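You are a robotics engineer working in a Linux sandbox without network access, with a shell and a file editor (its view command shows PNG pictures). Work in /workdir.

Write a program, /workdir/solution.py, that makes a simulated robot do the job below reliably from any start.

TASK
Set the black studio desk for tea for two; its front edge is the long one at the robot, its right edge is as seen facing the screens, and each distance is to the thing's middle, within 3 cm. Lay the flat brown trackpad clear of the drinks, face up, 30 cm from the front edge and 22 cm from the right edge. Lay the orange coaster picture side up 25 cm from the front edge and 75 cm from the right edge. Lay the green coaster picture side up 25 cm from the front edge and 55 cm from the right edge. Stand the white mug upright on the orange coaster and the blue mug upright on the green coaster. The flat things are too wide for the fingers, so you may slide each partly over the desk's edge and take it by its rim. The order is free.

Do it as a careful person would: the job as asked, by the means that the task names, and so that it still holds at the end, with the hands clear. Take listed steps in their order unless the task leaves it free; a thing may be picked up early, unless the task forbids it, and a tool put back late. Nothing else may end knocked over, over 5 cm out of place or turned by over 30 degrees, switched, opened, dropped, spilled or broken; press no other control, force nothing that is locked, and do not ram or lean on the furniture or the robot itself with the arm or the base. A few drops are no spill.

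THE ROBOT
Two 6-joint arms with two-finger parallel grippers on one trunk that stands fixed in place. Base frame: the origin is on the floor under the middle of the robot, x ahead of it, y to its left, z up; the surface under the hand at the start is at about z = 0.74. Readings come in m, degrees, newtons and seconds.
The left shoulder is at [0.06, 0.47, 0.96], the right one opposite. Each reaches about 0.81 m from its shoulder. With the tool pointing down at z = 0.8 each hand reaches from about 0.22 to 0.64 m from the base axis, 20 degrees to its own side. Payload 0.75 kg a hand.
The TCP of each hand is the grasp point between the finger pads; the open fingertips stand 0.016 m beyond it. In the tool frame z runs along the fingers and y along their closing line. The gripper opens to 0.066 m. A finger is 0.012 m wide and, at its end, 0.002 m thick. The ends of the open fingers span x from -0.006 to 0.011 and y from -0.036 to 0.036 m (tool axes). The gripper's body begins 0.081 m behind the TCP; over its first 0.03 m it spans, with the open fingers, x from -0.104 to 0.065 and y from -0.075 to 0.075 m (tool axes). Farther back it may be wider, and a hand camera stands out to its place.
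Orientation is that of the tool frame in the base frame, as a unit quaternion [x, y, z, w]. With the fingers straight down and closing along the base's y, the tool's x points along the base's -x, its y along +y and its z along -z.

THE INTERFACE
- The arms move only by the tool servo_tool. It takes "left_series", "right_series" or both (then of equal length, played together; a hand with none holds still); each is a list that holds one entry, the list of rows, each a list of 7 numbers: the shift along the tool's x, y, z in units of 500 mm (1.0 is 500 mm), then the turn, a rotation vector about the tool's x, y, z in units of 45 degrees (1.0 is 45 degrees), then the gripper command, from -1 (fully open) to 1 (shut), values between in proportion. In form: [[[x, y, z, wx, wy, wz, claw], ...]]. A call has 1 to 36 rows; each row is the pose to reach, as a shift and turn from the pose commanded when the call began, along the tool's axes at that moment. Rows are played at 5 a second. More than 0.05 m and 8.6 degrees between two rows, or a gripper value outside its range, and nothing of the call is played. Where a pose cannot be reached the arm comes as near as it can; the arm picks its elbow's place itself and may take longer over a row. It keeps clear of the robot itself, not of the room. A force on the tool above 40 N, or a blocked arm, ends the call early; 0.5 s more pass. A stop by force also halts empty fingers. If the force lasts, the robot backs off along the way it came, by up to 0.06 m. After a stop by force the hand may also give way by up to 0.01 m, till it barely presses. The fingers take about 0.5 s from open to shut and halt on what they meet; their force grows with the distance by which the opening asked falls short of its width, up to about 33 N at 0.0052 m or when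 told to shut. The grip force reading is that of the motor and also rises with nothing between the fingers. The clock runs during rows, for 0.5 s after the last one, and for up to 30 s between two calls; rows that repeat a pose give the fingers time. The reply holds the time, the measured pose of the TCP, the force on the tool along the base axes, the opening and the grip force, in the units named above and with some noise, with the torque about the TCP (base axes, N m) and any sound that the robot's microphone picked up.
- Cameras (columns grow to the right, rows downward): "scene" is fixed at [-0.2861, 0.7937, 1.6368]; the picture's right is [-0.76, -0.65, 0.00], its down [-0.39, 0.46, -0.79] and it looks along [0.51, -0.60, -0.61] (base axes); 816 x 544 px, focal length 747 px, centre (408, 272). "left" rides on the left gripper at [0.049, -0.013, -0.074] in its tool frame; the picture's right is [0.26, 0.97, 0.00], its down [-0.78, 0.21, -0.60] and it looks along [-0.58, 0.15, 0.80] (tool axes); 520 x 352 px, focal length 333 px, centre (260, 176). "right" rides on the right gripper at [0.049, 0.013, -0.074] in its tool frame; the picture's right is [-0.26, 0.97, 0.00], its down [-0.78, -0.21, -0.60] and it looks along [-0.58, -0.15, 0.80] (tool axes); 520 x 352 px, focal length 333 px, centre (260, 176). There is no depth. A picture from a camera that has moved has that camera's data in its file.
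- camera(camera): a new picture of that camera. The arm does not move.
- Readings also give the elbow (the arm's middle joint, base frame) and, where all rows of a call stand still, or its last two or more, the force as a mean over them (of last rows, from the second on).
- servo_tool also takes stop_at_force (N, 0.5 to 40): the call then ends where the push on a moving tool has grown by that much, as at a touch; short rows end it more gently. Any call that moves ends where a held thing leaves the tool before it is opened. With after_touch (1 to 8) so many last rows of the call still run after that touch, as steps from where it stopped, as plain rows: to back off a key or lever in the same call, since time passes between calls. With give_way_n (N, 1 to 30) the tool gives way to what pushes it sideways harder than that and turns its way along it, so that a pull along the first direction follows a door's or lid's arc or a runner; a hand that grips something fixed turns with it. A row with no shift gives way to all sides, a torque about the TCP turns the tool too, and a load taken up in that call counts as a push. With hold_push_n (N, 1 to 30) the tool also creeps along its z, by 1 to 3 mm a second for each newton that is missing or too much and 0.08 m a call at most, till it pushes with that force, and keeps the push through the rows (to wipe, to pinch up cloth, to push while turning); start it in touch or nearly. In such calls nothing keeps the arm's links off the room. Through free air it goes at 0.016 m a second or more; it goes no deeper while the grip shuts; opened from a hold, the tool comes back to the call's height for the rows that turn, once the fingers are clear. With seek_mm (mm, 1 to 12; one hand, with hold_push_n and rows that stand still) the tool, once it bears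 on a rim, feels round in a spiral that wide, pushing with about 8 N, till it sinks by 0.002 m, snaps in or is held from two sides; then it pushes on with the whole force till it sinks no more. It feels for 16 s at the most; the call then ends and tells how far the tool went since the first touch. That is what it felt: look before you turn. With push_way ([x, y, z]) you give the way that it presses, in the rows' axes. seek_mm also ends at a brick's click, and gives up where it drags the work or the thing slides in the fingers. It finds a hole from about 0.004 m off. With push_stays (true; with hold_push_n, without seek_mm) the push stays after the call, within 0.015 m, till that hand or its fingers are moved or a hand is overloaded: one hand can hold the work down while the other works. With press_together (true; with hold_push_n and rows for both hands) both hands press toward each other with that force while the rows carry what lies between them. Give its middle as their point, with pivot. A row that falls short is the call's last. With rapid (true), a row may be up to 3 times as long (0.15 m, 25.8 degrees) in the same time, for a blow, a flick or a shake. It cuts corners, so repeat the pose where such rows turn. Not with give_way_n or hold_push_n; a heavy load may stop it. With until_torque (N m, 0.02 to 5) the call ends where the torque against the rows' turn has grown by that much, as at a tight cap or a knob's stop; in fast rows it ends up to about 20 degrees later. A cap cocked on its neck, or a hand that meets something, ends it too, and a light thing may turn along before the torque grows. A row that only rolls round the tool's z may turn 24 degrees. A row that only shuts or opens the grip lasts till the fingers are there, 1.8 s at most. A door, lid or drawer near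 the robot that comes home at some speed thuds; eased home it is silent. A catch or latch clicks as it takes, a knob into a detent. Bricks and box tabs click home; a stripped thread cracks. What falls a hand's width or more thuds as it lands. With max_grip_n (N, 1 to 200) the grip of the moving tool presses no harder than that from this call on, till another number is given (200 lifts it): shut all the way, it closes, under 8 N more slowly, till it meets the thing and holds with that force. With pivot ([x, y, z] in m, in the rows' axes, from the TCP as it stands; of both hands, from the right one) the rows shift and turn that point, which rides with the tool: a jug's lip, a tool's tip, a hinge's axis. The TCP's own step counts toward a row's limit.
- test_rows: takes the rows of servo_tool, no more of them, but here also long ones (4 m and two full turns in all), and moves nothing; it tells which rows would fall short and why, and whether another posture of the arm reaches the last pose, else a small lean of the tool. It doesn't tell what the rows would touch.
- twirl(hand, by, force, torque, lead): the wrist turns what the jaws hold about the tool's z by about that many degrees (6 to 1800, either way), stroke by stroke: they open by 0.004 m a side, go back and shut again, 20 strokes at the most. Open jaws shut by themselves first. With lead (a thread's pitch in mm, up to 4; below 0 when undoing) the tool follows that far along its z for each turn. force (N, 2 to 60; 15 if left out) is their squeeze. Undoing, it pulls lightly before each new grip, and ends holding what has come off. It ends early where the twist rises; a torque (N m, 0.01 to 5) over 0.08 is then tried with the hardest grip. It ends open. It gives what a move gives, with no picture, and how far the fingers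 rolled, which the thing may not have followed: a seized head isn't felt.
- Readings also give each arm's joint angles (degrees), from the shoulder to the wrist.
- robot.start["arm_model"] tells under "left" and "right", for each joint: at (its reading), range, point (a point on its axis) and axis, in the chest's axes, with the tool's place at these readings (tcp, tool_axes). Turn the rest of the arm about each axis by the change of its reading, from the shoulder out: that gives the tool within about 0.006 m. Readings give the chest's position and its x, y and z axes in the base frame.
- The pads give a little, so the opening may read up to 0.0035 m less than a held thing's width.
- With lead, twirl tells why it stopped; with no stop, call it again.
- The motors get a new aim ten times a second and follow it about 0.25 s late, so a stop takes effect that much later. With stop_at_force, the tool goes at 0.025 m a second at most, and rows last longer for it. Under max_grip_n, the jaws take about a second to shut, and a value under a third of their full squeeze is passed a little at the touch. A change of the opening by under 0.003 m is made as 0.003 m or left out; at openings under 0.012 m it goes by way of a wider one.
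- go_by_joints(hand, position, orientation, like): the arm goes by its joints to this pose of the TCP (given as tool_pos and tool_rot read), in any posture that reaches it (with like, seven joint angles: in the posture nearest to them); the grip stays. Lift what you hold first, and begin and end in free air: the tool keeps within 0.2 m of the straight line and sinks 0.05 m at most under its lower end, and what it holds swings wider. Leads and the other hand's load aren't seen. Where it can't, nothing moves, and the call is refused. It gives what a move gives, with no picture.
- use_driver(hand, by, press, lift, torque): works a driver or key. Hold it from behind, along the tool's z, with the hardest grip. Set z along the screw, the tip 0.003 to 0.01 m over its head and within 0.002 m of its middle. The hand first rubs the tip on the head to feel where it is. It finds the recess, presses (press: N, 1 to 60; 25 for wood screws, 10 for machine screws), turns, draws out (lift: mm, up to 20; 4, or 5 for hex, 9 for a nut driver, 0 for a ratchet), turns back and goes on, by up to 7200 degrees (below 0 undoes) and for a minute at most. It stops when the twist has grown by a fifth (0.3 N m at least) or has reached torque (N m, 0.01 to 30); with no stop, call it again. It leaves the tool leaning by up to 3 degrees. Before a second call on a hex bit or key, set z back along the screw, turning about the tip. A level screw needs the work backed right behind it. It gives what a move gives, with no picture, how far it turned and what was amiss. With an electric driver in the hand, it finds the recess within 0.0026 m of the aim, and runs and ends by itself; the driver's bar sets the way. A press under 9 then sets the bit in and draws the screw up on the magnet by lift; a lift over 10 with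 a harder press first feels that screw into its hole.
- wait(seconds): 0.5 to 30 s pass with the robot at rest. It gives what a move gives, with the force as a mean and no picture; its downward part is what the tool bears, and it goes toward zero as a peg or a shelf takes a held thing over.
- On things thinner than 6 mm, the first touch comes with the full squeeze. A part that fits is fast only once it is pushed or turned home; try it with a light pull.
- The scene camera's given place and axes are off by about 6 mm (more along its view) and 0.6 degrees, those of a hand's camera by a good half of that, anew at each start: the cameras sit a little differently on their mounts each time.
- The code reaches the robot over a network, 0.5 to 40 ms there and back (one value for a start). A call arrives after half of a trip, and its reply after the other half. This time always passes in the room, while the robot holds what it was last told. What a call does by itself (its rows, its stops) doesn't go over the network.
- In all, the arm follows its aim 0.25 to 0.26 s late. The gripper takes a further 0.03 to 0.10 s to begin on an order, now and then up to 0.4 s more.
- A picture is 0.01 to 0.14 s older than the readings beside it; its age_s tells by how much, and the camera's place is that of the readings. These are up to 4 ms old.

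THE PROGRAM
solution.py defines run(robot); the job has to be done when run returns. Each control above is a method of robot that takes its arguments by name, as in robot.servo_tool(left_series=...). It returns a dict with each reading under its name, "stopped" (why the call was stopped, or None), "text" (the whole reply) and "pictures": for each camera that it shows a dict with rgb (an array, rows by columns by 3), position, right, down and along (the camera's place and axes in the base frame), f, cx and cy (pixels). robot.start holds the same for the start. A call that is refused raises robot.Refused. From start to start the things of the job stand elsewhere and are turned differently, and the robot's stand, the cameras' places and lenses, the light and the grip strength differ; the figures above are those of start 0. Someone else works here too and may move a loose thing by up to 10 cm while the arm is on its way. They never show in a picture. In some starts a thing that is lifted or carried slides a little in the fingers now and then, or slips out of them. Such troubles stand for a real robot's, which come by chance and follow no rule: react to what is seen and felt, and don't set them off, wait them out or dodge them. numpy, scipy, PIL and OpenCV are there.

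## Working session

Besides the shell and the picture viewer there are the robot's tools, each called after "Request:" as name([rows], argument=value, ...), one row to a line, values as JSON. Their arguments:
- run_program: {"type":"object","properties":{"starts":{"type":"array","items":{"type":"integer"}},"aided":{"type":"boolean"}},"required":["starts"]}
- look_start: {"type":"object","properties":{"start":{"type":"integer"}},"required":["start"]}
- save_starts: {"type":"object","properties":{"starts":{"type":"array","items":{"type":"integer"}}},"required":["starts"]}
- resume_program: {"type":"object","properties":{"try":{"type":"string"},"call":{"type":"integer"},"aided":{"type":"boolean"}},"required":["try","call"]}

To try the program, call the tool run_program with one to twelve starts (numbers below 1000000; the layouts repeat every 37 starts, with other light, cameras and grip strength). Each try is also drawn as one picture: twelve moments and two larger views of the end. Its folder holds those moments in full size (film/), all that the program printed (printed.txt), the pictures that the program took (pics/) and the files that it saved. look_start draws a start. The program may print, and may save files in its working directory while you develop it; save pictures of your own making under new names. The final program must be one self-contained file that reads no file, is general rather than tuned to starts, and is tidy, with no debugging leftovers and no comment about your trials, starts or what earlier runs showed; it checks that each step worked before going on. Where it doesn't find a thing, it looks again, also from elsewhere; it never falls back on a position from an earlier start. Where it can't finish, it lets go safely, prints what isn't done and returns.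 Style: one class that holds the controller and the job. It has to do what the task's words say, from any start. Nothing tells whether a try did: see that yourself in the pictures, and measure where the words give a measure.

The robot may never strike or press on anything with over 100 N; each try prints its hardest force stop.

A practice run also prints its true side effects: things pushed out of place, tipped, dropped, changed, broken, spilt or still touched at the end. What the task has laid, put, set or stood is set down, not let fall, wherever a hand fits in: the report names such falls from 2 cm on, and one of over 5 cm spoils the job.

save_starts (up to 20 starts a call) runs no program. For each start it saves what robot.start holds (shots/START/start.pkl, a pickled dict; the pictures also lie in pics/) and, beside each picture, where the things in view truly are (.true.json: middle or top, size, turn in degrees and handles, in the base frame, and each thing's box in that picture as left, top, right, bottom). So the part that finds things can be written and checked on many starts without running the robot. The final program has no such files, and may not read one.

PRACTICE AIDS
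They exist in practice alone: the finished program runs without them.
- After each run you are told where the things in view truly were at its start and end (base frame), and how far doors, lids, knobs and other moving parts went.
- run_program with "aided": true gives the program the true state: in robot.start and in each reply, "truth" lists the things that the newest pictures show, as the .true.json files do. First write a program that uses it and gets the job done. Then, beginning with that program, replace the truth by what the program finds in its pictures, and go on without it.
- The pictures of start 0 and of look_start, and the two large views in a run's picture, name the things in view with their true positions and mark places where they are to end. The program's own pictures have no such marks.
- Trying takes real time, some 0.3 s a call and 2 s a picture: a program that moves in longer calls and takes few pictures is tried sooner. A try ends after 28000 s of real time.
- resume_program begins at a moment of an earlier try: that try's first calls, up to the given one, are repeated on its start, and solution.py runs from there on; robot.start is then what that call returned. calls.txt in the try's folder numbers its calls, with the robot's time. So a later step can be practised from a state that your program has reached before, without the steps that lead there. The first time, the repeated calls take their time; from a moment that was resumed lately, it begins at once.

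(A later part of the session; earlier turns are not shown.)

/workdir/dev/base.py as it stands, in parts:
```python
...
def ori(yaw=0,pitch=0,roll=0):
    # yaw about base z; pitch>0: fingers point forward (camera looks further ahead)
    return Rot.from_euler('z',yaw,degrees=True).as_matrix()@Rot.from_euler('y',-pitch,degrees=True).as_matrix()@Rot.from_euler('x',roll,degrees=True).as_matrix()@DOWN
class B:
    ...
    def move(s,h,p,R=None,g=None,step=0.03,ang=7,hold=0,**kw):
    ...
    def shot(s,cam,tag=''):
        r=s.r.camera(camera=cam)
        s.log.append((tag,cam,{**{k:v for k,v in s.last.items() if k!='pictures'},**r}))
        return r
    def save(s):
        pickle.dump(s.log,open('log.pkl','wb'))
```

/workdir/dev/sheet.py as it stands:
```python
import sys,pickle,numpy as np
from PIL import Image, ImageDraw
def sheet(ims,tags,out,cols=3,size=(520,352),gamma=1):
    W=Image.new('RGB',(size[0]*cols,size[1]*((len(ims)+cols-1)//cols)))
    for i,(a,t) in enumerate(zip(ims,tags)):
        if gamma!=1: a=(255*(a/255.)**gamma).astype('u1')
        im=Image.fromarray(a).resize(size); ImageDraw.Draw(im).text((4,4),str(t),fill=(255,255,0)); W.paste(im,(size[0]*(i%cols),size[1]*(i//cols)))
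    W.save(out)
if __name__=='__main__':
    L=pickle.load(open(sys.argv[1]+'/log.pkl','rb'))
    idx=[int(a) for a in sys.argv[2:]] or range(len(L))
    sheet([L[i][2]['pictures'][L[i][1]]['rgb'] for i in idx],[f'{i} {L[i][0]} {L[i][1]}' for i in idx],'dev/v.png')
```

View /workdir/dev/v.png

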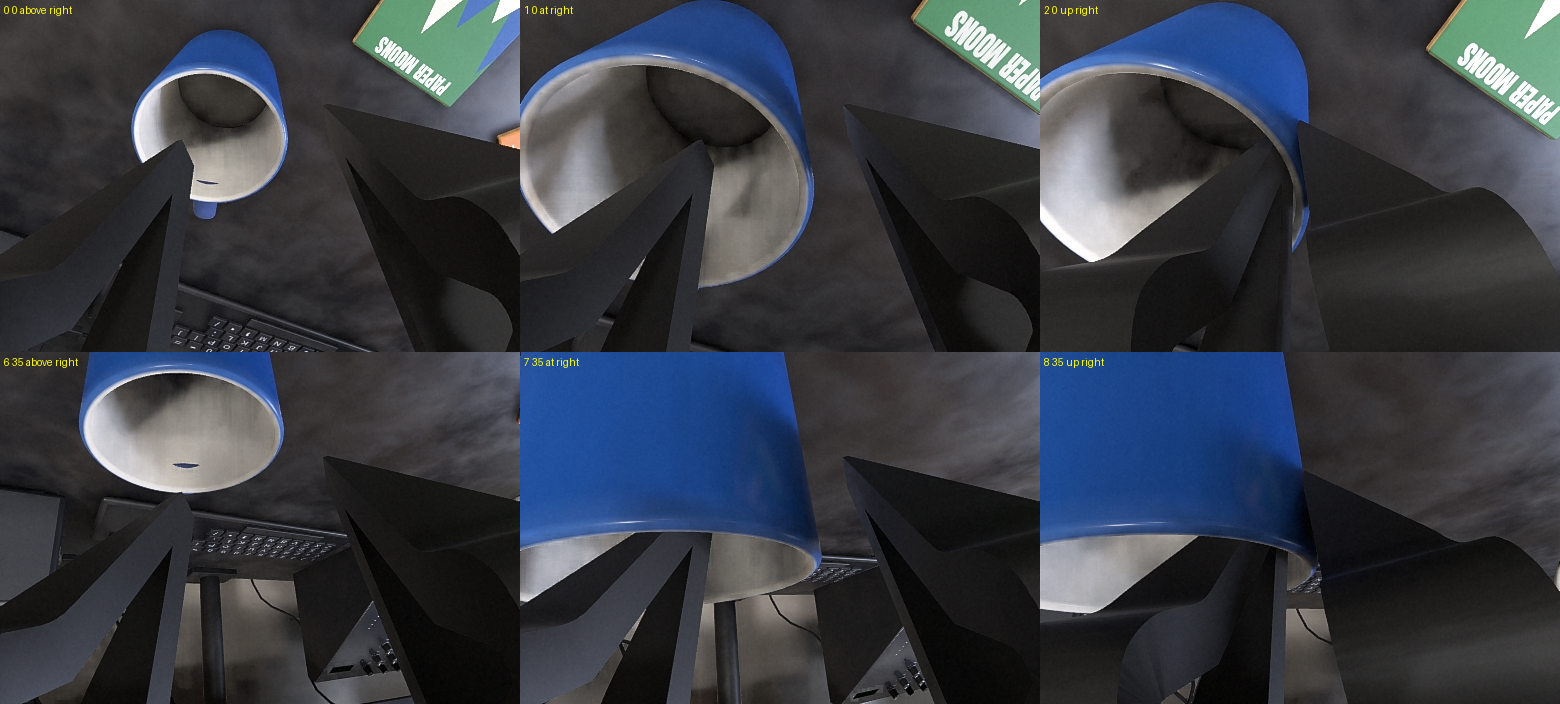

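```bash
cd /workdir; cat > dev/fing.py <<'E'
import pickle,numpy as np,cv2,sys
sys.path.insert(0,'dev')
from scipy.spatial.transform import Rotation as Rot
from sheet import sheet
def ray(s,u,v):
    p=pickle.load(open(f'shots/{s}/start.pkl','rb'))['pictures']['scene']
    d=p['along']+p['right']*(u-p['cx'])/p['f']+p['down']*(v-p['cy'])/p['f']
    return p['position'],d/np.linalg.norm(d)
def tri(name,obs):
    A=0;b=0;R=[ray(*o) for o in obs]
    for c,d in R: M=np.eye(3)-np.outer(d,d);A=A+M;b=b+M@c
    x=np.linalg.solve(A,b); print(name,x.round(3),[round(float(np.linalg.norm(np.cross(x-c,d))),3) for c,d in R])
tri('plat L',[(1,475,37),(6,389,120),(16,341,118),(12,518,112),(2,633,487),(3,712,400),(21,712,470)])
tri('plat R',[(1,136,497),(13,45,357),(8,2,468),(2,364,42),(20,522,110)])
F=np.array([(-.006,0,.016),(.011,0,.016),(-.006,.003,.016),(.011,.003,.016),(-.018,0,-.05),(.018,0,-.05),(-.018,.03,-.035),(.018,.03,-.035),(.012,.05,-.03),(-.012,.05,-.03)])
ims=[]
def one(r,h):
    p=r['pictures'][h];R=Rot.from_quat(r[h+'_tool_rot']).as_matrix();im=(255*(p['rgb']/255)**.6).astype('u1').copy()
    for s in(-1,1):
        P=(F*[1,s,1]+[0,s*r[h+'_grip_width']/2,0])@R.T+r[h+'_tool_pos']-p['position']
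        uv=np.c_[P@p['right'],P@p['down']]/(P@p['along'])[:,None]*p['f']+[p['cx'],p['cy']]
        cv2.polylines(im,[cv2.convexHull(uv.astype('i4'))],True,(255,255,0))
    ims.append(im)
L=pickle.load(open('runs/004_start0/log.pkl','rb'))
one(L[5][2],'right');one(L[1][2],'right')
L=pickle.load(open('runs/005_start1/log.pkl','rb'));one(L[21][2],'left');one(L[23][2],'right');one(L[6][2],'left')
L=pickle.load(open('runs/005_start8/log.pkl','rb'));one(L[6][2],'left')
sheet(ims,range(9),'dev/v.png',size=(416,282))
E
python3 dev/fing.py
```

```text
plat L [0.171 0.595 0.844] [0.068, 0.012, 0.022, 0.032, 0.025, 0.003, 0.007]
plat R [ 0.182 -0.585  0.846] [0.024, 0.02, 0.003, 0.016, 0.012]
```

View /workdir/dev/v.png

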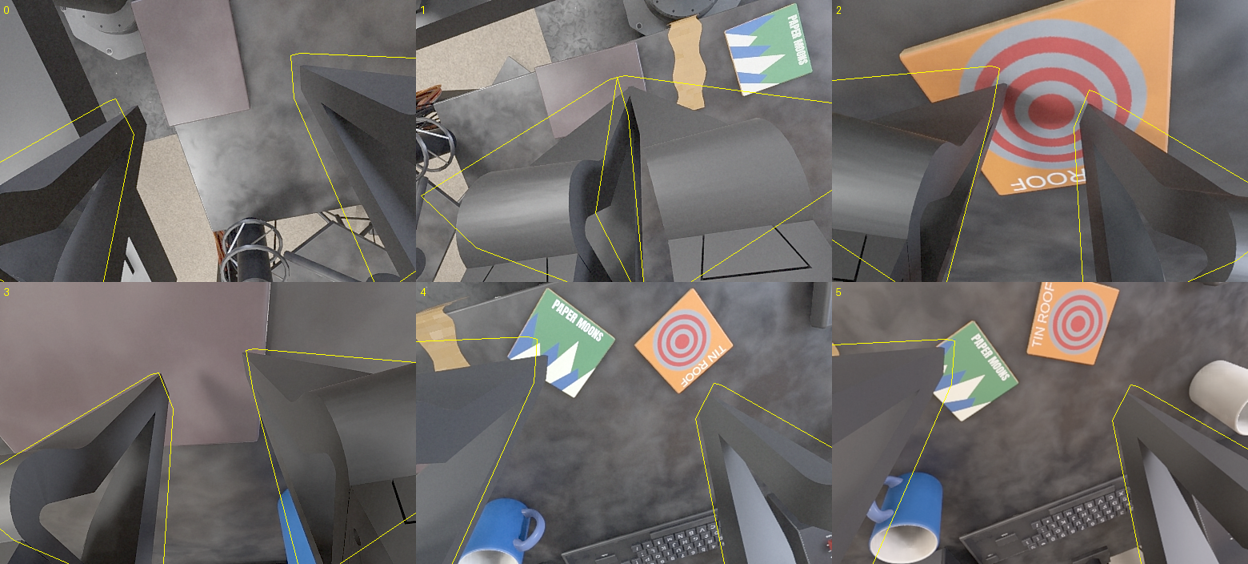

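```bash
cd /workdir; cat > dev/e4.py <<'E'
def run(robot):
    b=B(robot); b.say=lambda *a:None
    d=[t for t in robot.start['truth'] if 'desk' in t['name']][0]['top']; fx,ry=d[0]-0.355,d[1]-0.64
    for c in('scene','left','right'): b.log.append(('start',c,robot.start))
    def v(h,p,yaw,lean):
        b.move(h,p,ori(yaw,lean),hold=1); b.shot(h,f'{yaw},{lean}')
    b.move('left',[0.28,0.38,1.0],ori(0)); 
    v('right',[0.28,-0.22,1.0],0,-15)
    v('right',[0.33,-0.24,0.98],70,-5)
    v('right',[0.33,-0.20,1.0],-90,0)
    v('right',[fx+0.07,ry+0.29,0.98],-90,-12)
    v('right',[fx+0.16,ry+0.30,0.96],-90,-12)
    v('right',[fx+0.05,ry+0.28,0.98],-50,-12)
    b.move('right',[0.25,-0.33,1.0],ori(0),hold=1); b.shot('scene','mid')
    v('left',[0.36,0.36,1.02],0,-5)
    v('left',[0.32,0.26,1.0],-90,-5)
    v('left',[0.28,0.10,1.0],0,-15)
    v('left',[0.36,0.14,0.92],-60,-10)
    b.save()
E
cat dev/base.py dev/e4.py > solution.py
```

```text
(no output)
```

Request:
run_program(starts=[4,9,12,20,23,31,35,21], aided=true)

```text
start 4: the program ran to its end; ended at 29 s after 23 calls; force stops 0; side effects: none; picture: runs/007_start4/film.png
truly, at the start (base frame, m): trackpad middle [0.38, -0.223, 0.744], turned -93.0 degrees; studio desk top top [0.605, 0.14, 0.74], turned -90.0 degrees; printed coaster middle [0.345, 0.186, 0.743], turned 23.0 degrees; printed coaster middle [0.296, 0.05, 0.743], turned 171.0 degrees; mug middle [0.608, 0.46, 0.787], turned 78.0 degrees; mug middle [0.532, -0.088, 0.787], turned 152.0 degrees; stream music knob middle [0.352, 0.41, 0.779], turned to 135.0 degrees (shut 0.0, open 270.0); stream voice knob middle [0.352, 0.46, 0.779], turned to 0.0 degrees (shut 0.0, open 270.0); stream break button middle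 [0.32, 0.522, 0.773], slid to -0.0 (shut 0.0, open 0.003); mixer main fader middle [0.71, 0.365, 0.85], slid to -0.0 (shut 0.0, open 0.06); stream controller middle [0.322, 0.515, 0.755], turned -90.0 degrees; stream screen button middle [0.32, 0.558, 0.773], slid to -0.0 (shut 0.0, open 0.003); space bar middle [0.69, 0.15, 0.753], slid to -0.0 (shut 0.0, open 0.003); typing key z middle [0.711, 0.247, 0.753], slid to -0.0 (shut 0.0, open 0.002); typing key x middle [0.711, 0.225, 0.753], slid to -0.0 (shut 0.0, open 0.002); mixer tape fader middle [0.735, 0.435, 0.866], slid to 0.03 (shut 0.0, open 0.06)
truly, at the end (base frame, m): trackpad middle [0.38, -0.223, 0.744], turned -93.0 degrees; studio desk top top [0.605, 0.14, 0.74], turned -90.0 degrees; printed coaster middle [0.345, 0.186, 0.743], turned 23.0 degrees; printed coaster middle [0.296, 0.05, 0.743], turned 171.0 degrees; mug middle [0.608, 0.46, 0.787], turned 78.0 degrees; mug middle [0.532, -0.088, 0.787], turned 152.0 degrees; stream music knob middle [0.352, 0.41, 0.779], turned to 135.0 degrees (shut 0.0, open 270.0); stream voice knob middle [0.352, 0.46, 0.779], turned to 0.0 degrees (shut 0.0, open 270.0); space bar middle [0.69, 0.15, 0.753], slid to -0.0 (shut 0.0, open 0.003); typing key n middle [0.711, 0.139, 0.753], slid to -0.0 (shut 0.0, open 0.002); typing key m middle [0.711, 0.118, 0.753], slid to -0.0 (shut 0.0, open 0.002); typing key b middle [0.711, 0.161, 0.753], slid to -0.0 (shut 0.0, open 0.002); typing key comma middle [0.711, 0.096, 0.753], slid to -0.0 (shut 0.0, open 0.002); typing key v middle [0.711, 0.182, 0.753], slid to -0.0 (shut 0.0, open 0.002); typing key full stop middle [0.711, 0.075, 0.753], slid to -0.0 (shut 0.0, open 0.002); typing key c middle [0.711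, 0.204, 0.753], slid to -0.0 (shut 0.0, open 0.002)
truly, parts that move: stream music knob turns from 0 (shut) to 270 (open) degrees: 135 at the start, 135 to 135 on the way, 135 at the end; stream voice knob turns from 0 (shut) to 270 (open) degrees: 0 at the start, 0 to 0 on the way, 0 at the end; stream break button slides from 0 (shut) to 3 (open) mm: -0 at the start, -0 to -0 on the way, -0 at the end; mixer main fader slides from 0 (shut) to 60 (open) mm: -0 at the start, -0 to -0 on the way, -0 at the end; stream screen button slides from 0 (shut) to 3 (open) mm: -0 at the start, -0 to -0 on the way, -0 at the end; space bar slides from 0 (shut) to 3 (open) mm: -0 at the start, -0 to -0 on the way, -0 at the end; typing key z slides from 0 (shut) to 2 (open) mm: -0 at the start, -0 to -0 on the way, -0 at the end; typing key x slides from 0 (shut) to 2 (open) mm: -0 at the start, -0 to -0 on the way, -0 at the end

start 9: the program ran to its end; ended at 30 s after 23 calls; force stops 0; side effects: none; picture: runs/007_start9/film.png
truly, at the start (base frame, m): trackpad middle [0.449, -0.26, 0.744], turned -93.0 degrees; studio desk top top [0.655, 0.09, 0.74], turned -90.0 degrees; printed coaster middle [0.35, 0.133, 0.743], turned -124.0 degrees; printed coaster middle [0.401, -0.029, 0.743], turned 84.0 degrees; mug middle [0.669, 0.431, 0.787], turned -83.0 degrees; mug middle [0.603, -0.13, 0.787], turned 73.0 degrees; stream alerts knob middle [0.352, 0.36, 0.779], turned to 135.0 degrees (shut 0.0, open 270.0); stream music knob middle [0.402, 0.36, 0.779], turned to 135.0 degrees (shut 0.0, open 270.0); stream game knob middle [0.352, 0.41, 0.779], turned to 135.0 degrees (shut 0.0, open 270.0); stream voice knob middle [0.402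, 0.41, 0.779], turned to 0.0 degrees (shut 0.0, open 270.0); stream break button middle [0.37, 0.472, 0.773], slid to -0.0 (shut 0.0, open 0.003); stream outro button middle [0.339, 0.472, 0.773], slid to -0.0 (shut 0.0, open 0.003); stream controller middle [0.372, 0.465, 0.755], turned -90.0 degrees; stream screen button middle [0.37, 0.508, 0.773], slid to -0.0 (shut 0.0, open 0.003); stream intro button middle [0.339, 0.508, 0.773], slid to -0.0 (shut 0.0, open 0.003); stream camera button middle [0.37, 0.544, 0.773], slid to -0.0 (shut 0.0, open 0.003)
truly, at the end (base frame, m): trackpad middle [0.449, -0.26, 0.744], turned -93.0 degrees; studio desk top top [0.655, 0.09, 0.74], turned -90.0 degrees; printed coaster middle [0.35, 0.133, 0.743], turned -124.0 degrees; printed coaster middle [0.401, -0.029, 0.743], turned 84.0 degrees; mug middle [0.669, 0.431, 0.787], turned -83.0 degrees; mug middle [0.603, -0.13, 0.787], turned 73.0 degrees; stream alerts knob middle [0.352, 0.36, 0.779], turned to 135.0 degrees (shut 0.0, open 270.0); stream music knob middle [0.402, 0.36, 0.779], turned to 135.0 degrees (shut 0.0, open 270.0); stream game knob middle [0.352, 0.41, 0.779], turned to 135.0 degrees (shut 0.0, open 270.0); stream voice knob middle [0.402, 0.41, 0.779], turned to 0.0 degrees (shut 0.0, open 270.0); stream break button middle [0.37, 0.472, 0.773], slid to -0.0 (shut 0.0, open 0.003); stream outro button middle [0.339, 0.472, 0.773], slid to -0.0 (shut 0.0, open 0.003); stream controller middle [0.372, 0.465, 0.755], turned -90.0 degrees; stream screen button middle [0.37, 0.508, 0.773], slid to -0.0 (shut 0.0, open 0.003); stream intro button middle [0.339, 0.508, 0.773], slid to -0.0 (shut 0.0, open 0.003); space bar middle [0.74, 0.1, 0.753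], slid to -0.0 (shut 0.0, open 0.003)
truly, parts that move: stream alerts knob turns from 0 (shut) to 270 (open) degrees: 135 at the start, 135 to 135 on the way, 135 at the end; stream music knob turns from 0 (shut) to 270 (open) degrees: 135 at the start, 135 to 135 on the way, 135 at the end; stream game knob turns from 0 (shut) to 270 (open) degrees: 135 at the start, 135 to 135 on the way, 135 at the end; stream voice knob turns from 0 (shut) to 270 (open) degrees: 0 at the start, 0 to 0 on the way, 0 at the end; stream break button slides from 0 (shut) to 3 (open) mm: -0 at the start, -0 to -0 on the way, -0 at the end; stream outro button slides from 0 (shut) to 3 (open) mm: -0 at the start, -0 to -0 on the way, -0 at the end; stream screen button slides from 0 (shut) to 3 (open) mm: -0 at the start, -0 to -0 on the way, -0 at the end; stream intro button slides from 0 (shut) to 3 (open) mm: -0 at the start, -0 to -0 on the way, -0 at the end

start 12: the program ran to its end; ended at 30 s after 23 calls; force stops 0; side effects: none; picture: runs/007_start12/film.png
truly, at the start (base frame, m): trackpad middle [0.31, -0.294, 0.744], turned -93.0 degrees; studio desk top top [0.605, 0.09, 0.74], turned -90.0 degrees; printed coaster middle [0.295, 0.167, 0.743], turned -84.0 degrees; printed coaster middle [0.315, 0.003, 0.743], turned -178.0 degrees; mug middle [0.511, 0.381, 0.787], turned 145.0 degrees; mug middle [0.461, -0.165, 0.787], turned -122.0 degrees; stream music knob middle [0.352, 0.36, 0.779], turned to 135.0 degrees (shut 0.0, open 270.0); stream alerts knob middle [0.302, 0.36, 0.779], turned to 135.0 degrees (shut 0.0, open 270.0); stream voice knob middle [0.352, 0.41, 0.779], turned to 0.0 degrees (shut 0.0, open 270.0);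 stream game knob middle [0.302, 0.41, 0.779], turned to 135.0 degrees (shut 0.0, open 270.0); stream break button middle [0.32, 0.472, 0.773], slid to -0.0 (shut 0.0, open 0.003); stream controller middle [0.322, 0.465, 0.755], turned -90.0 degrees; stream outro button middle [0.289, 0.472, 0.773], slid to -0.0 (shut 0.0, open 0.003); mixer main fader middle [0.71, 0.315, 0.85], slid to -0.0 (shut 0.0, open 0.06); space bar middle [0.69, 0.1, 0.753], slid to -0.0 (shut 0.0, open 0.003); typing key x middle [0.711, 0.175, 0.753], slid to -0.0 (shut 0.0, open 0.002)
truly, at the end (base frame, m): trackpad middle [0.31, -0.294, 0.744], turned -93.0 degrees; studio desk top top [0.605, 0.09, 0.74], turned -90.0 degrees; printed coaster middle [0.295, 0.167, 0.743], turned -84.0 degrees; printed coaster middle [0.315, 0.003, 0.743], turned -178.0 degrees; mug middle [0.511, 0.381, 0.787], turned 145.0 degrees; mug middle [0.461, -0.165, 0.787], turned -122.0 degrees; stream music knob middle [0.352, 0.36, 0.779], turned to 135.0 degrees (shut 0.0, open 270.0); stream alerts knob middle [0.302, 0.36, 0.779], turned to 135.0 degrees (shut 0.0, open 270.0); stream voice knob middle [0.352, 0.41, 0.779], turned to 0.0 degrees (shut 0.0, open 270.0); stream game knob middle [0.302, 0.41, 0.779], turned to 135.0 degrees (shut 0.0, open 270.0); stream break button middle [0.32, 0.472, 0.773], slid to -0.0 (shut 0.0, open 0.003); stream controller middle [0.322, 0.465, 0.755], turned -90.0 degrees; space bar middle [0.69, 0.1, 0.753], slid to -0.0 (shut 0.0, open 0.003); stream outro button middle [0.289, 0.472, 0.773], slid to -0.0 (shut 0.0, open 0.003); typing key v middle [0.711, 0.132, 0.753], slid to -0.0 (shut 0.0, open 0.002); typing key c middle [0.711, 0.154, 0.753], slid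 to -0.0 (shut 0.0, open 0.002)
truly, parts that move: stream music knob turns from 0 (shut) to 270 (open) degrees: 135 at the start, 135 to 135 on the way, 135 at the end; stream alerts knob turns from 0 (shut) to 270 (open) degrees: 135 at the start, 135 to 135 on the way, 135 at the end; stream voice knob turns from 0 (shut) to 270 (open) degrees: 0 at the start, 0 to 0 on the way, 0 at the end; stream game knob turns from 0 (shut) to 270 (open) degrees: 135 at the start, 135 to 135 on the way, 135 at the end; stream break button slides from 0 (shut) to 3 (open) mm: -0 at the start, -0 to -0 on the way, -0 at the end; stream outro button slides from 0 (shut) to 3 (open) mm: -0 at the start, -0 to -0 on the way, -0 at the end; mixer main fader slides from 0 (shut) to 60 (open) mm: -0 at the start, -0 to -0 on the way, -0 at the end; space bar slides from 0 (shut) to 3 (open) mm: -0 at the start, -0 to -0 on the way, -0 at the end

start 20: the program ran to its end; ended at 31 s after 23 calls; force stops 0; side effects: none; picture: runs/007_start20/film.png
truly, at the start (base frame, m): trackpad middle [0.337, -0.385, 0.744], turned -93.0 degrees; studio desk top top [0.605, -0.01, 0.74], turned -90.0 degrees; printed coaster middle [0.337, 0.066, 0.743], turned 21.0 degrees; printed coaster middle [0.296, -0.091, 0.743], turned -95.0 degrees; mug middle [0.568, 0.399, 0.787], turned 36.0 degrees; mug middle [0.575, -0.25, 0.787], turned 125.0 degrees; stream music knob middle [0.352, 0.26, 0.779], turned to 135.0 degrees (shut 0.0, open 270.0); stream alerts knob middle [0.302, 0.26, 0.779], turned to 135.0 degrees (shut 0.0, open 270.0); stream voice knob middle [0.352, 0.31, 0.779], turned to 0.0 degrees (shut 0.0, open 270.0); stream game knob middle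 [0.302, 0.31, 0.779], turned to 135.0 degrees (shut 0.0, open 270.0); stream break button middle [0.32, 0.372, 0.773], slid to -0.0 (shut 0.0, open 0.003); stream outro button middle [0.289, 0.372, 0.773], slid to -0.0 (shut 0.0, open 0.003); stream controller middle [0.322, 0.365, 0.755], turned -90.0 degrees; stream screen button middle [0.32, 0.408, 0.773], slid to -0.0 (shut 0.0, open 0.003); stream intro button middle [0.289, 0.408, 0.773], slid to -0.0 (shut 0.0, open 0.003); stream camera button middle [0.32, 0.444, 0.773], slid to -0.0 (shut 0.0, open 0.003)
truly, at the end (base frame, m): trackpad middle [0.337, -0.385, 0.744], turned -93.0 degrees; studio desk top top [0.605, -0.01, 0.74], turned -90.0 degrees; printed coaster middle [0.337, 0.066, 0.743], turned 21.0 degrees; printed coaster middle [0.296, -0.091, 0.743], turned -95.0 degrees; mug middle [0.568, 0.399, 0.787], turned 36.0 degrees; mug middle [0.575, -0.25, 0.787], turned 125.0 degrees; stream music knob middle [0.352, 0.26, 0.779], turned to 135.0 degrees (shut 0.0, open 270.0); stream alerts knob middle [0.302, 0.26, 0.779], turned to 135.0 degrees (shut 0.0, open 270.0); stream voice knob middle [0.352, 0.31, 0.779], turned to 0.0 degrees (shut 0.0, open 270.0); stream game knob middle [0.302, 0.31, 0.779], turned to 135.0 degrees (shut 0.0, open 270.0); stream break button middle [0.32, 0.372, 0.773], slid to -0.0 (shut 0.0, open 0.003); stream controller middle [0.322, 0.365, 0.755], turned -90.0 degrees; stream outro button middle [0.289, 0.372, 0.773], slid to -0.0 (shut 0.0, open 0.003); stream screen button middle [0.32, 0.408, 0.773], slid to -0.0 (shut 0.0, open 0.003); stream intro button middle [0.289, 0.408, 0.773], slid to -0.0 (shut 0.0, open 0.003); stream camera button middle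 [0.32, 0.444, 0.773], slid to -0.0 (shut 0.0, open 0.003)
truly, parts that move: stream music knob turns from 0 (shut) to 270 (open) degrees: 135 at the start, 135 to 135 on the way, 135 at the end; stream alerts knob turns from 0 (shut) to 270 (open) degrees: 135 at the start, 135 to 135 on the way, 135 at the end; stream voice knob turns from 0 (shut) to 270 (open) degrees: 0 at the start, 0 to 0 on the way, 0 at the end; stream game knob turns from 0 (shut) to 270 (open) degrees: 135 at the start, 135 to 135 on the way, 135 at the end; stream break button slides from 0 (shut) to 3 (open) mm: -0 at the start, -0 to -0 on the way, -0 at the end; stream outro button slides from 0 (shut) to 3 (open) mm: -0 at the start, -0 to -0 on the way, -0 at the end; stream screen button slides from 0 (shut) to 3 (open) mm: -0 at the start, -0 to -0 on the way, -0 at the end; stream intro button slides from 0 (shut) to 3 (open) mm: -0 at the start, -0 to -0 on the way, -0 at the end

start 23: the program ran to its end; ended at 30 s after 23 calls; force stops 0; side effects: none; picture: runs/007_start23/film.png
truly, at the start (base frame, m): trackpad middle [0.411, -0.322, 0.744], turned -93.0 degrees; studio desk top top [0.655, 0.04, 0.74], turned -90.0 degrees; printed coaster middle [0.391, 0.096, 0.743], turned -67.0 degrees; printed coaster middle [0.354, -0.062, 0.743], turned 86.0 degrees; mug middle [0.607, 0.269, 0.787], turned 172.0 degrees; mug middle [0.562, -0.184, 0.787], turned -158.0 degrees; stream alerts knob middle [0.352, 0.31, 0.779], turned to 135.0 degrees (shut 0.0, open 270.0); stream music knob middle [0.402, 0.31, 0.779], turned to 135.0 degrees (shut 0.0, open 270.0); stream game knob middle [0.352, 0.36, 0.779], turned to 135.0 degrees (shut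 0.0, open 270.0); stream voice knob middle [0.402, 0.36, 0.779], turned to 0.0 degrees (shut 0.0, open 270.0); stream outro button middle [0.339, 0.422, 0.773], slid to -0.0 (shut 0.0, open 0.003); stream break button middle [0.37, 0.422, 0.773], slid to -0.0 (shut 0.0, open 0.003); stream controller middle [0.372, 0.415, 0.755], turned -90.0 degrees; stream intro button middle [0.339, 0.458, 0.773], slid to -0.0 (shut 0.0, open 0.003); stream screen button middle [0.37, 0.458, 0.773], slid to -0.0 (shut 0.0, open 0.003); stream clip button middle [0.339, 0.494, 0.773], slid to -0.0 (shut 0.0, open 0.003)
truly, at the end (base frame, m): trackpad middle [0.411, -0.322, 0.744], turned -93.0 degrees; studio desk top top [0.655, 0.04, 0.74], turned -90.0 degrees; printed coaster middle [0.391, 0.096, 0.743], turned -67.0 degrees; printed coaster middle [0.354, -0.062, 0.743], turned 86.0 degrees; mug middle [0.607, 0.269, 0.787], turned 172.0 degrees; mug middle [0.562, -0.184, 0.787], turned -158.0 degrees; stream alerts knob middle [0.352, 0.31, 0.779], turned to 135.0 degrees (shut 0.0, open 270.0); stream music knob middle [0.402, 0.31, 0.779], turned to 135.0 degrees (shut 0.0, open 270.0); stream game knob middle [0.352, 0.36, 0.779], turned to 135.0 degrees (shut 0.0, open 270.0); stream voice knob middle [0.402, 0.36, 0.779], turned to 0.0 degrees (shut 0.0, open 270.0); stream break button middle [0.37, 0.422, 0.773], slid to -0.0 (shut 0.0, open 0.003); stream outro button middle [0.339, 0.422, 0.773], slid to -0.0 (shut 0.0, open 0.003); stream controller middle [0.372, 0.415, 0.755], turned -90.0 degrees; stream screen button middle [0.37, 0.458, 0.773], slid to -0.0 (shut 0.0, open 0.003); stream intro button middle [0.339, 0.458, 0.773], slid to -0.0 (shut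 0.0, open 0.003); stream camera button middle [0.37, 0.494, 0.773], slid to -0.0 (shut 0.0, open 0.003)
truly, parts that move: stream alerts knob turns from 0 (shut) to 270 (open) degrees: 135 at the start, 135 to 135 on the way, 135 at the end; stream music knob turns from 0 (shut) to 270 (open) degrees: 135 at the start, 135 to 135 on the way, 135 at the end; stream game knob turns from 0 (shut) to 270 (open) degrees: 135 at the start, 135 to 135 on the way, 135 at the end; stream voice knob turns from 0 (shut) to 270 (open) degrees: 0 at the start, 0 to 0 on the way, 0 at the end; stream outro button slides from 0 (shut) to 3 (open) mm: -0 at the start, -0 to -0 on the way, -0 at the end; stream break button slides from 0 (shut) to 3 (open) mm: -0 at the start, -0 to -0 on the way, -0 at the end; stream intro button slides from 0 (shut) to 3 (open) mm: -0 at the start, -0 to -0 on the way, -0 at the end; stream screen button slides from 0 (shut) to 3 (open) mm: -0 at the start, -0 to -0 on the way, -0 at the end

start 31: the program ran to its end; ended at 29 s after 23 calls; force stops 0; side effects: none; picture: runs/007_start31/film.png
truly, at the start (base frame, m): trackpad middle [0.341, -0.218, 0.744], turned -93.0 degrees; studio desk top top [0.605, 0.14, 0.74], turned -90.0 degrees; printed coaster middle [0.322, 0.187, 0.743], turned -170.0 degrees; printed coaster middle [0.336, 0.061, 0.743], turned 177.0 degrees; mug middle [0.51, 0.41, 0.787], turned 10.0 degrees; mug middle [0.552, -0.112, 0.787], turned -176.0 degrees; stream music knob middle [0.352, 0.41, 0.779], turned to 135.0 degrees (shut 0.0, open 270.0); stream voice knob middle [0.352, 0.46, 0.779], turned to 0.0 degrees (shut 0.0, open 270.0); stream break button middle [0.32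, 0.522, 0.773], slid to -0.0 (shut 0.0, open 0.003); stream controller middle [0.322, 0.515, 0.755], turned -90.0 degrees; stream outro button middle [0.289, 0.522, 0.773], slid to -0.0 (shut 0.0, open 0.003); mixer main fader middle [0.71, 0.365, 0.85], slid to -0.0 (shut 0.0, open 0.06); stream screen button middle [0.32, 0.558, 0.773], slid to -0.0 (shut 0.0, open 0.003); stream intro button middle [0.289, 0.558, 0.773], slid to -0.0 (shut 0.0, open 0.003); space bar middle [0.69, 0.15, 0.753], slid to -0.0 (shut 0.0, open 0.003); typing key z middle [0.711, 0.247, 0.753], slid to -0.0 (shut 0.0, open 0.002)
truly, at the end (base frame, m): trackpad middle [0.341, -0.218, 0.744], turned -93.0 degrees; printed coaster middle [0.322, 0.187, 0.743], turned -170.0 degrees; printed coaster middle [0.336, 0.061, 0.743], turned 177.0 degrees; mug middle [0.51, 0.41, 0.787], turned 10.0 degrees; mug middle [0.552, -0.112, 0.787], turned -176.0 degrees; stream music knob middle [0.352, 0.41, 0.779], turned to 135.0 degrees (shut 0.0, open 270.0); stream voice knob middle [0.352, 0.46, 0.779], turned to 0.0 degrees (shut 0.0, open 270.0); stream game knob middle [0.302, 0.46, 0.779], turned to 135.0 degrees (shut 0.0, open 270.0); space bar middle [0.69, 0.15, 0.753], slid to -0.0 (shut 0.0, open 0.003); typing key n middle [0.711, 0.139, 0.753], slid to -0.0 (shut 0.0, open 0.002); typing key m middle [0.711, 0.118, 0.753], slid to -0.0 (shut 0.0, open 0.002); typing key x middle [0.711, 0.225, 0.753], slid to -0.0 (shut 0.0, open 0.002); typing key solidus middle [0.711, 0.053, 0.753], slid to -0.0 (shut 0.0, open 0.002); typing key z middle [0.711, 0.247, 0.753], slid to -0.0 (shut 0.0, open 0.002); typing key j middle [0.731, 0.124, 0.753], slid to -0.0 (shut 0.0, open 0.002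); computer keyboard middle [0.73, 0.1, 0.745], turned -90.0 degrees
truly, parts that move: stream music knob turns from 0 (shut) to 270 (open) degrees: 135 at the start, 135 to 135 on the way, 135 at the end; stream voice knob turns from 0 (shut) to 270 (open) degrees: 0 at the start, 0 to 0 on the way, 0 at the end; stream break button slides from 0 (shut) to 3 (open) mm: -0 at the start, -0 to -0 on the way, -0 at the end; stream outro button slides from 0 (shut) to 3 (open) mm: -0 at the start, -0 to -0 on the way, -0 at the end; mixer main fader slides from 0 (shut) to 60 (open) mm: -0 at the start, -0 to -0 on the way, -0 at the end; stream screen button slides from 0 (shut) to 3 (open) mm: -0 at the start, -0 to -0 on the way, -0 at the end; stream intro button slides from 0 (shut) to 3 (open) mm: -0 at the start, -0 to -0 on the way, -0 at the end; space bar slides from 0 (shut) to 3 (open) mm: -0 at the start, -0 to -0 on the way, -0 at the end

start 35: the program ran to its end; ended at 29 s after 23 calls; force stops 0; side effects: none; picture: runs/007_start35/film.png
truly, at the start (base frame, m): trackpad middle [0.361, -0.2, 0.745], turned -93.0 degrees; studio desk top top [0.655, 0.14, 0.74], turned -90.0 degrees; printed coaster middle [0.372, 0.186, 0.743], turned 55.0 degrees; printed coaster middle [0.37, 0.028, 0.743], turned 109.0 degrees; mug middle [0.636, 0.5, 0.787], turned 101.0 degrees; mug middle [0.63, -0.105, 0.787], turned -114.0 degrees; stream music knob middle [0.402, 0.41, 0.779], turned to 135.0 degrees (shut 0.0, open 270.0); stream alerts knob middle [0.352, 0.41, 0.779], turned to 135.0 degrees (shut 0.0, open 270.0); stream voice knob middle [0.402, 0.46, 0.779], turned to 0.0 degrees (shut 0.0, open 270.0); stream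 game knob middle [0.352, 0.46, 0.779], turned to 135.0 degrees (shut 0.0, open 270.0); stream break button middle [0.37, 0.522, 0.773], slid to -0.0 (shut 0.0, open 0.003); stream outro button middle [0.339, 0.522, 0.773], slid to -0.0 (shut 0.0, open 0.003); stream controller middle [0.372, 0.515, 0.755], turned -90.0 degrees; stream screen button middle [0.37, 0.558, 0.773], slid to -0.0 (shut 0.0, open 0.003); stream intro button middle [0.339, 0.558, 0.773], slid to -0.0 (shut 0.0, open 0.003); stream camera button middle [0.37, 0.594, 0.773], slid to -0.0 (shut 0.0, open 0.003)
truly, at the end (base frame, m): trackpad middle [0.361, -0.2, 0.745], turned -93.0 degrees; studio desk top top [0.655, 0.14, 0.74], turned -90.0 degrees; printed coaster middle [0.372, 0.186, 0.743], turned 55.0 degrees; printed coaster middle [0.37, 0.028, 0.743], turned 109.0 degrees; mug middle [0.636, 0.5, 0.787], turned 101.0 degrees; mug middle [0.63, -0.105, 0.787], turned -114.0 degrees; stream alerts knob middle [0.352, 0.41, 0.779], turned to 135.0 degrees (shut 0.0, open 270.0); stream music knob middle [0.402, 0.41, 0.779], turned to 135.0 degrees (shut 0.0, open 270.0); stream game knob middle [0.352, 0.46, 0.779], turned to 135.0 degrees (shut 0.0, open 270.0); stream voice knob middle [0.402, 0.46, 0.779], turned to 0.0 degrees (shut 0.0, open 270.0); stream break button middle [0.37, 0.522, 0.773], slid to -0.0 (shut 0.0, open 0.003); stream outro button middle [0.339, 0.522, 0.773], slid to -0.0 (shut 0.0, open 0.003); space bar middle [0.74, 0.15, 0.753], slid to -0.0 (shut 0.0, open 0.003); stream controller middle [0.372, 0.515, 0.755], turned -90.0 degrees; typing key n middle [0.761, 0.139, 0.753], slid to -0.0 (shut 0.0, open 0.002); typing key m middle [0.761, 0.118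, 0.753], slid to -0.0 (shut 0.0, open 0.002)
truly, parts that move: stream music knob turns from 0 (shut) to 270 (open) degrees: 135 at the start, 135 to 135 on the way, 135 at the end; stream alerts knob turns from 0 (shut) to 270 (open) degrees: 135 at the start, 135 to 135 on the way, 135 at the end; stream voice knob turns from 0 (shut) to 270 (open) degrees: 0 at the start, 0 to 0 on the way, 0 at the end; stream game knob turns from 0 (shut) to 270 (open) degrees: 135 at the start, 135 to 135 on the way, 135 at the end; stream break button slides from 0 (shut) to 3 (open) mm: -0 at the start, -0 to -0 on the way, -0 at the end; stream outro button slides from 0 (shut) to 3 (open) mm: -0 at the start, -0 to -0 on the way, -0 at the end; stream screen button slides from 0 (shut) to 3 (open) mm: -0 at the start, -0 to -0 on the way, -0 at the end; stream intro button slides from 0 (shut) to 3 (open) mm: -0 at the start, -0 to -0 on the way, -0 at the end

start 21: the program ran to its end; ended at 30 s after 23 calls; force stops 0; side effects: none; picture: runs/007_start21/film.png
truly, at the start (base frame, m): trackpad middle [0.309, -0.307, 0.744], turned -93.0 degrees; studio desk top top [0.605, 0.04, 0.74], turned -90.0 degrees; printed coaster middle [0.368, 0.111, 0.743], turned 177.0 degrees; printed coaster middle [0.415, -0.042, 0.743], turned 46.0 degrees; mug middle [0.469, 0.389, 0.787], turned -70.0 degrees; mug middle [0.537, -0.235, 0.787], turned 10.0 degrees; stream music knob middle [0.352, 0.31, 0.779], turned to 135.0 degrees (shut 0.0, open 270.0); stream alerts knob middle [0.302, 0.31, 0.779], turned to 135.0 degrees (shut 0.0, open 270.0); stream voice knob middle [0.352, 0.36, 0.779], turned to 0.0 degrees (shut 0.0, open 270.0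); stream game knob middle [0.302, 0.36, 0.779], turned to 135.0 degrees (shut 0.0, open 270.0); stream break button middle [0.32, 0.422, 0.773], slid to -0.0 (shut 0.0, open 0.003); stream controller middle [0.322, 0.415, 0.755], turned -90.0 degrees; stream outro button middle [0.289, 0.422, 0.773], slid to -0.0 (shut 0.0, open 0.003); mixer main fader middle [0.71, 0.265, 0.85], slid to -0.0 (shut 0.0, open 0.06); space bar middle [0.69, 0.05, 0.753], slid to -0.0 (shut 0.0, open 0.003); stream screen button middle [0.32, 0.458, 0.773], slid to -0.0 (shut 0.0, open 0.003)
truly, at the end (base frame, m): trackpad middle [0.309, -0.307, 0.744], turned -93.0 degrees; studio desk top top [0.605, 0.04, 0.74], turned -90.0 degrees; printed coaster middle [0.368, 0.111, 0.743], turned 177.0 degrees; printed coaster middle [0.415, -0.042, 0.743], turned 46.0 degrees; mug middle [0.469, 0.389, 0.787], turned -70.0 degrees; mug middle [0.537, -0.235, 0.787], turned 10.0 degrees; stream music knob middle [0.352, 0.31, 0.779], turned to 135.0 degrees (shut 0.0, open 270.0); stream alerts knob middle [0.302, 0.31, 0.779], turned to 135.0 degrees (shut 0.0, open 270.0); stream voice knob middle [0.352, 0.36, 0.779], turned to 0.0 degrees (shut 0.0, open 270.0); stream game knob middle [0.302, 0.36, 0.779], turned to 135.0 degrees (shut 0.0, open 270.0); stream break button middle [0.32, 0.422, 0.773], slid to -0.0 (shut 0.0, open 0.003); stream controller middle [0.322, 0.415, 0.755], turned -90.0 degrees; stream outro button middle [0.289, 0.422, 0.773], slid to -0.0 (shut 0.0, open 0.003); stream screen button middle [0.32, 0.458, 0.773], slid to -0.0 (shut 0.0, open 0.003); stream intro button middle [0.289, 0.458, 0.773], slid to -0.0 (shut 0.0, open 0.003); space bar middle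 [0.69, 0.05, 0.753], slid to -0.0 (shut 0.0, open 0.003)
truly, parts that move: stream music knob turns from 0 (shut) to 270 (open) degrees: 135 at the start, 135 to 135 on the way, 135 at the end; stream alerts knob turns from 0 (shut) to 270 (open) degrees: 135 at the start, 135 to 135 on the way, 135 at the end; stream voice knob turns from 0 (shut) to 270 (open) degrees: 0 at the start, 0 to 0 on the way, 0 at the end; stream game knob turns from 0 (shut) to 270 (open) degrees: 135 at the start, 135 to 135 on the way, 135 at the end; stream break button slides from 0 (shut) to 3 (open) mm: -0 at the start, -0 to -0 on the way, -0 at the end; stream outro button slides from 0 (shut) to 3 (open) mm: -0 at the start, -0 to -0 on the way, -0 at the end; mixer main fader slides from 0 (shut) to 60 (open) mm: -0 at the start, -0 to -0 on the way, -0 at the end; space bar slides from 0 (shut) to 3 (open) mm: -0 at the start, -0 to -0 on the way, -0 at the end
```

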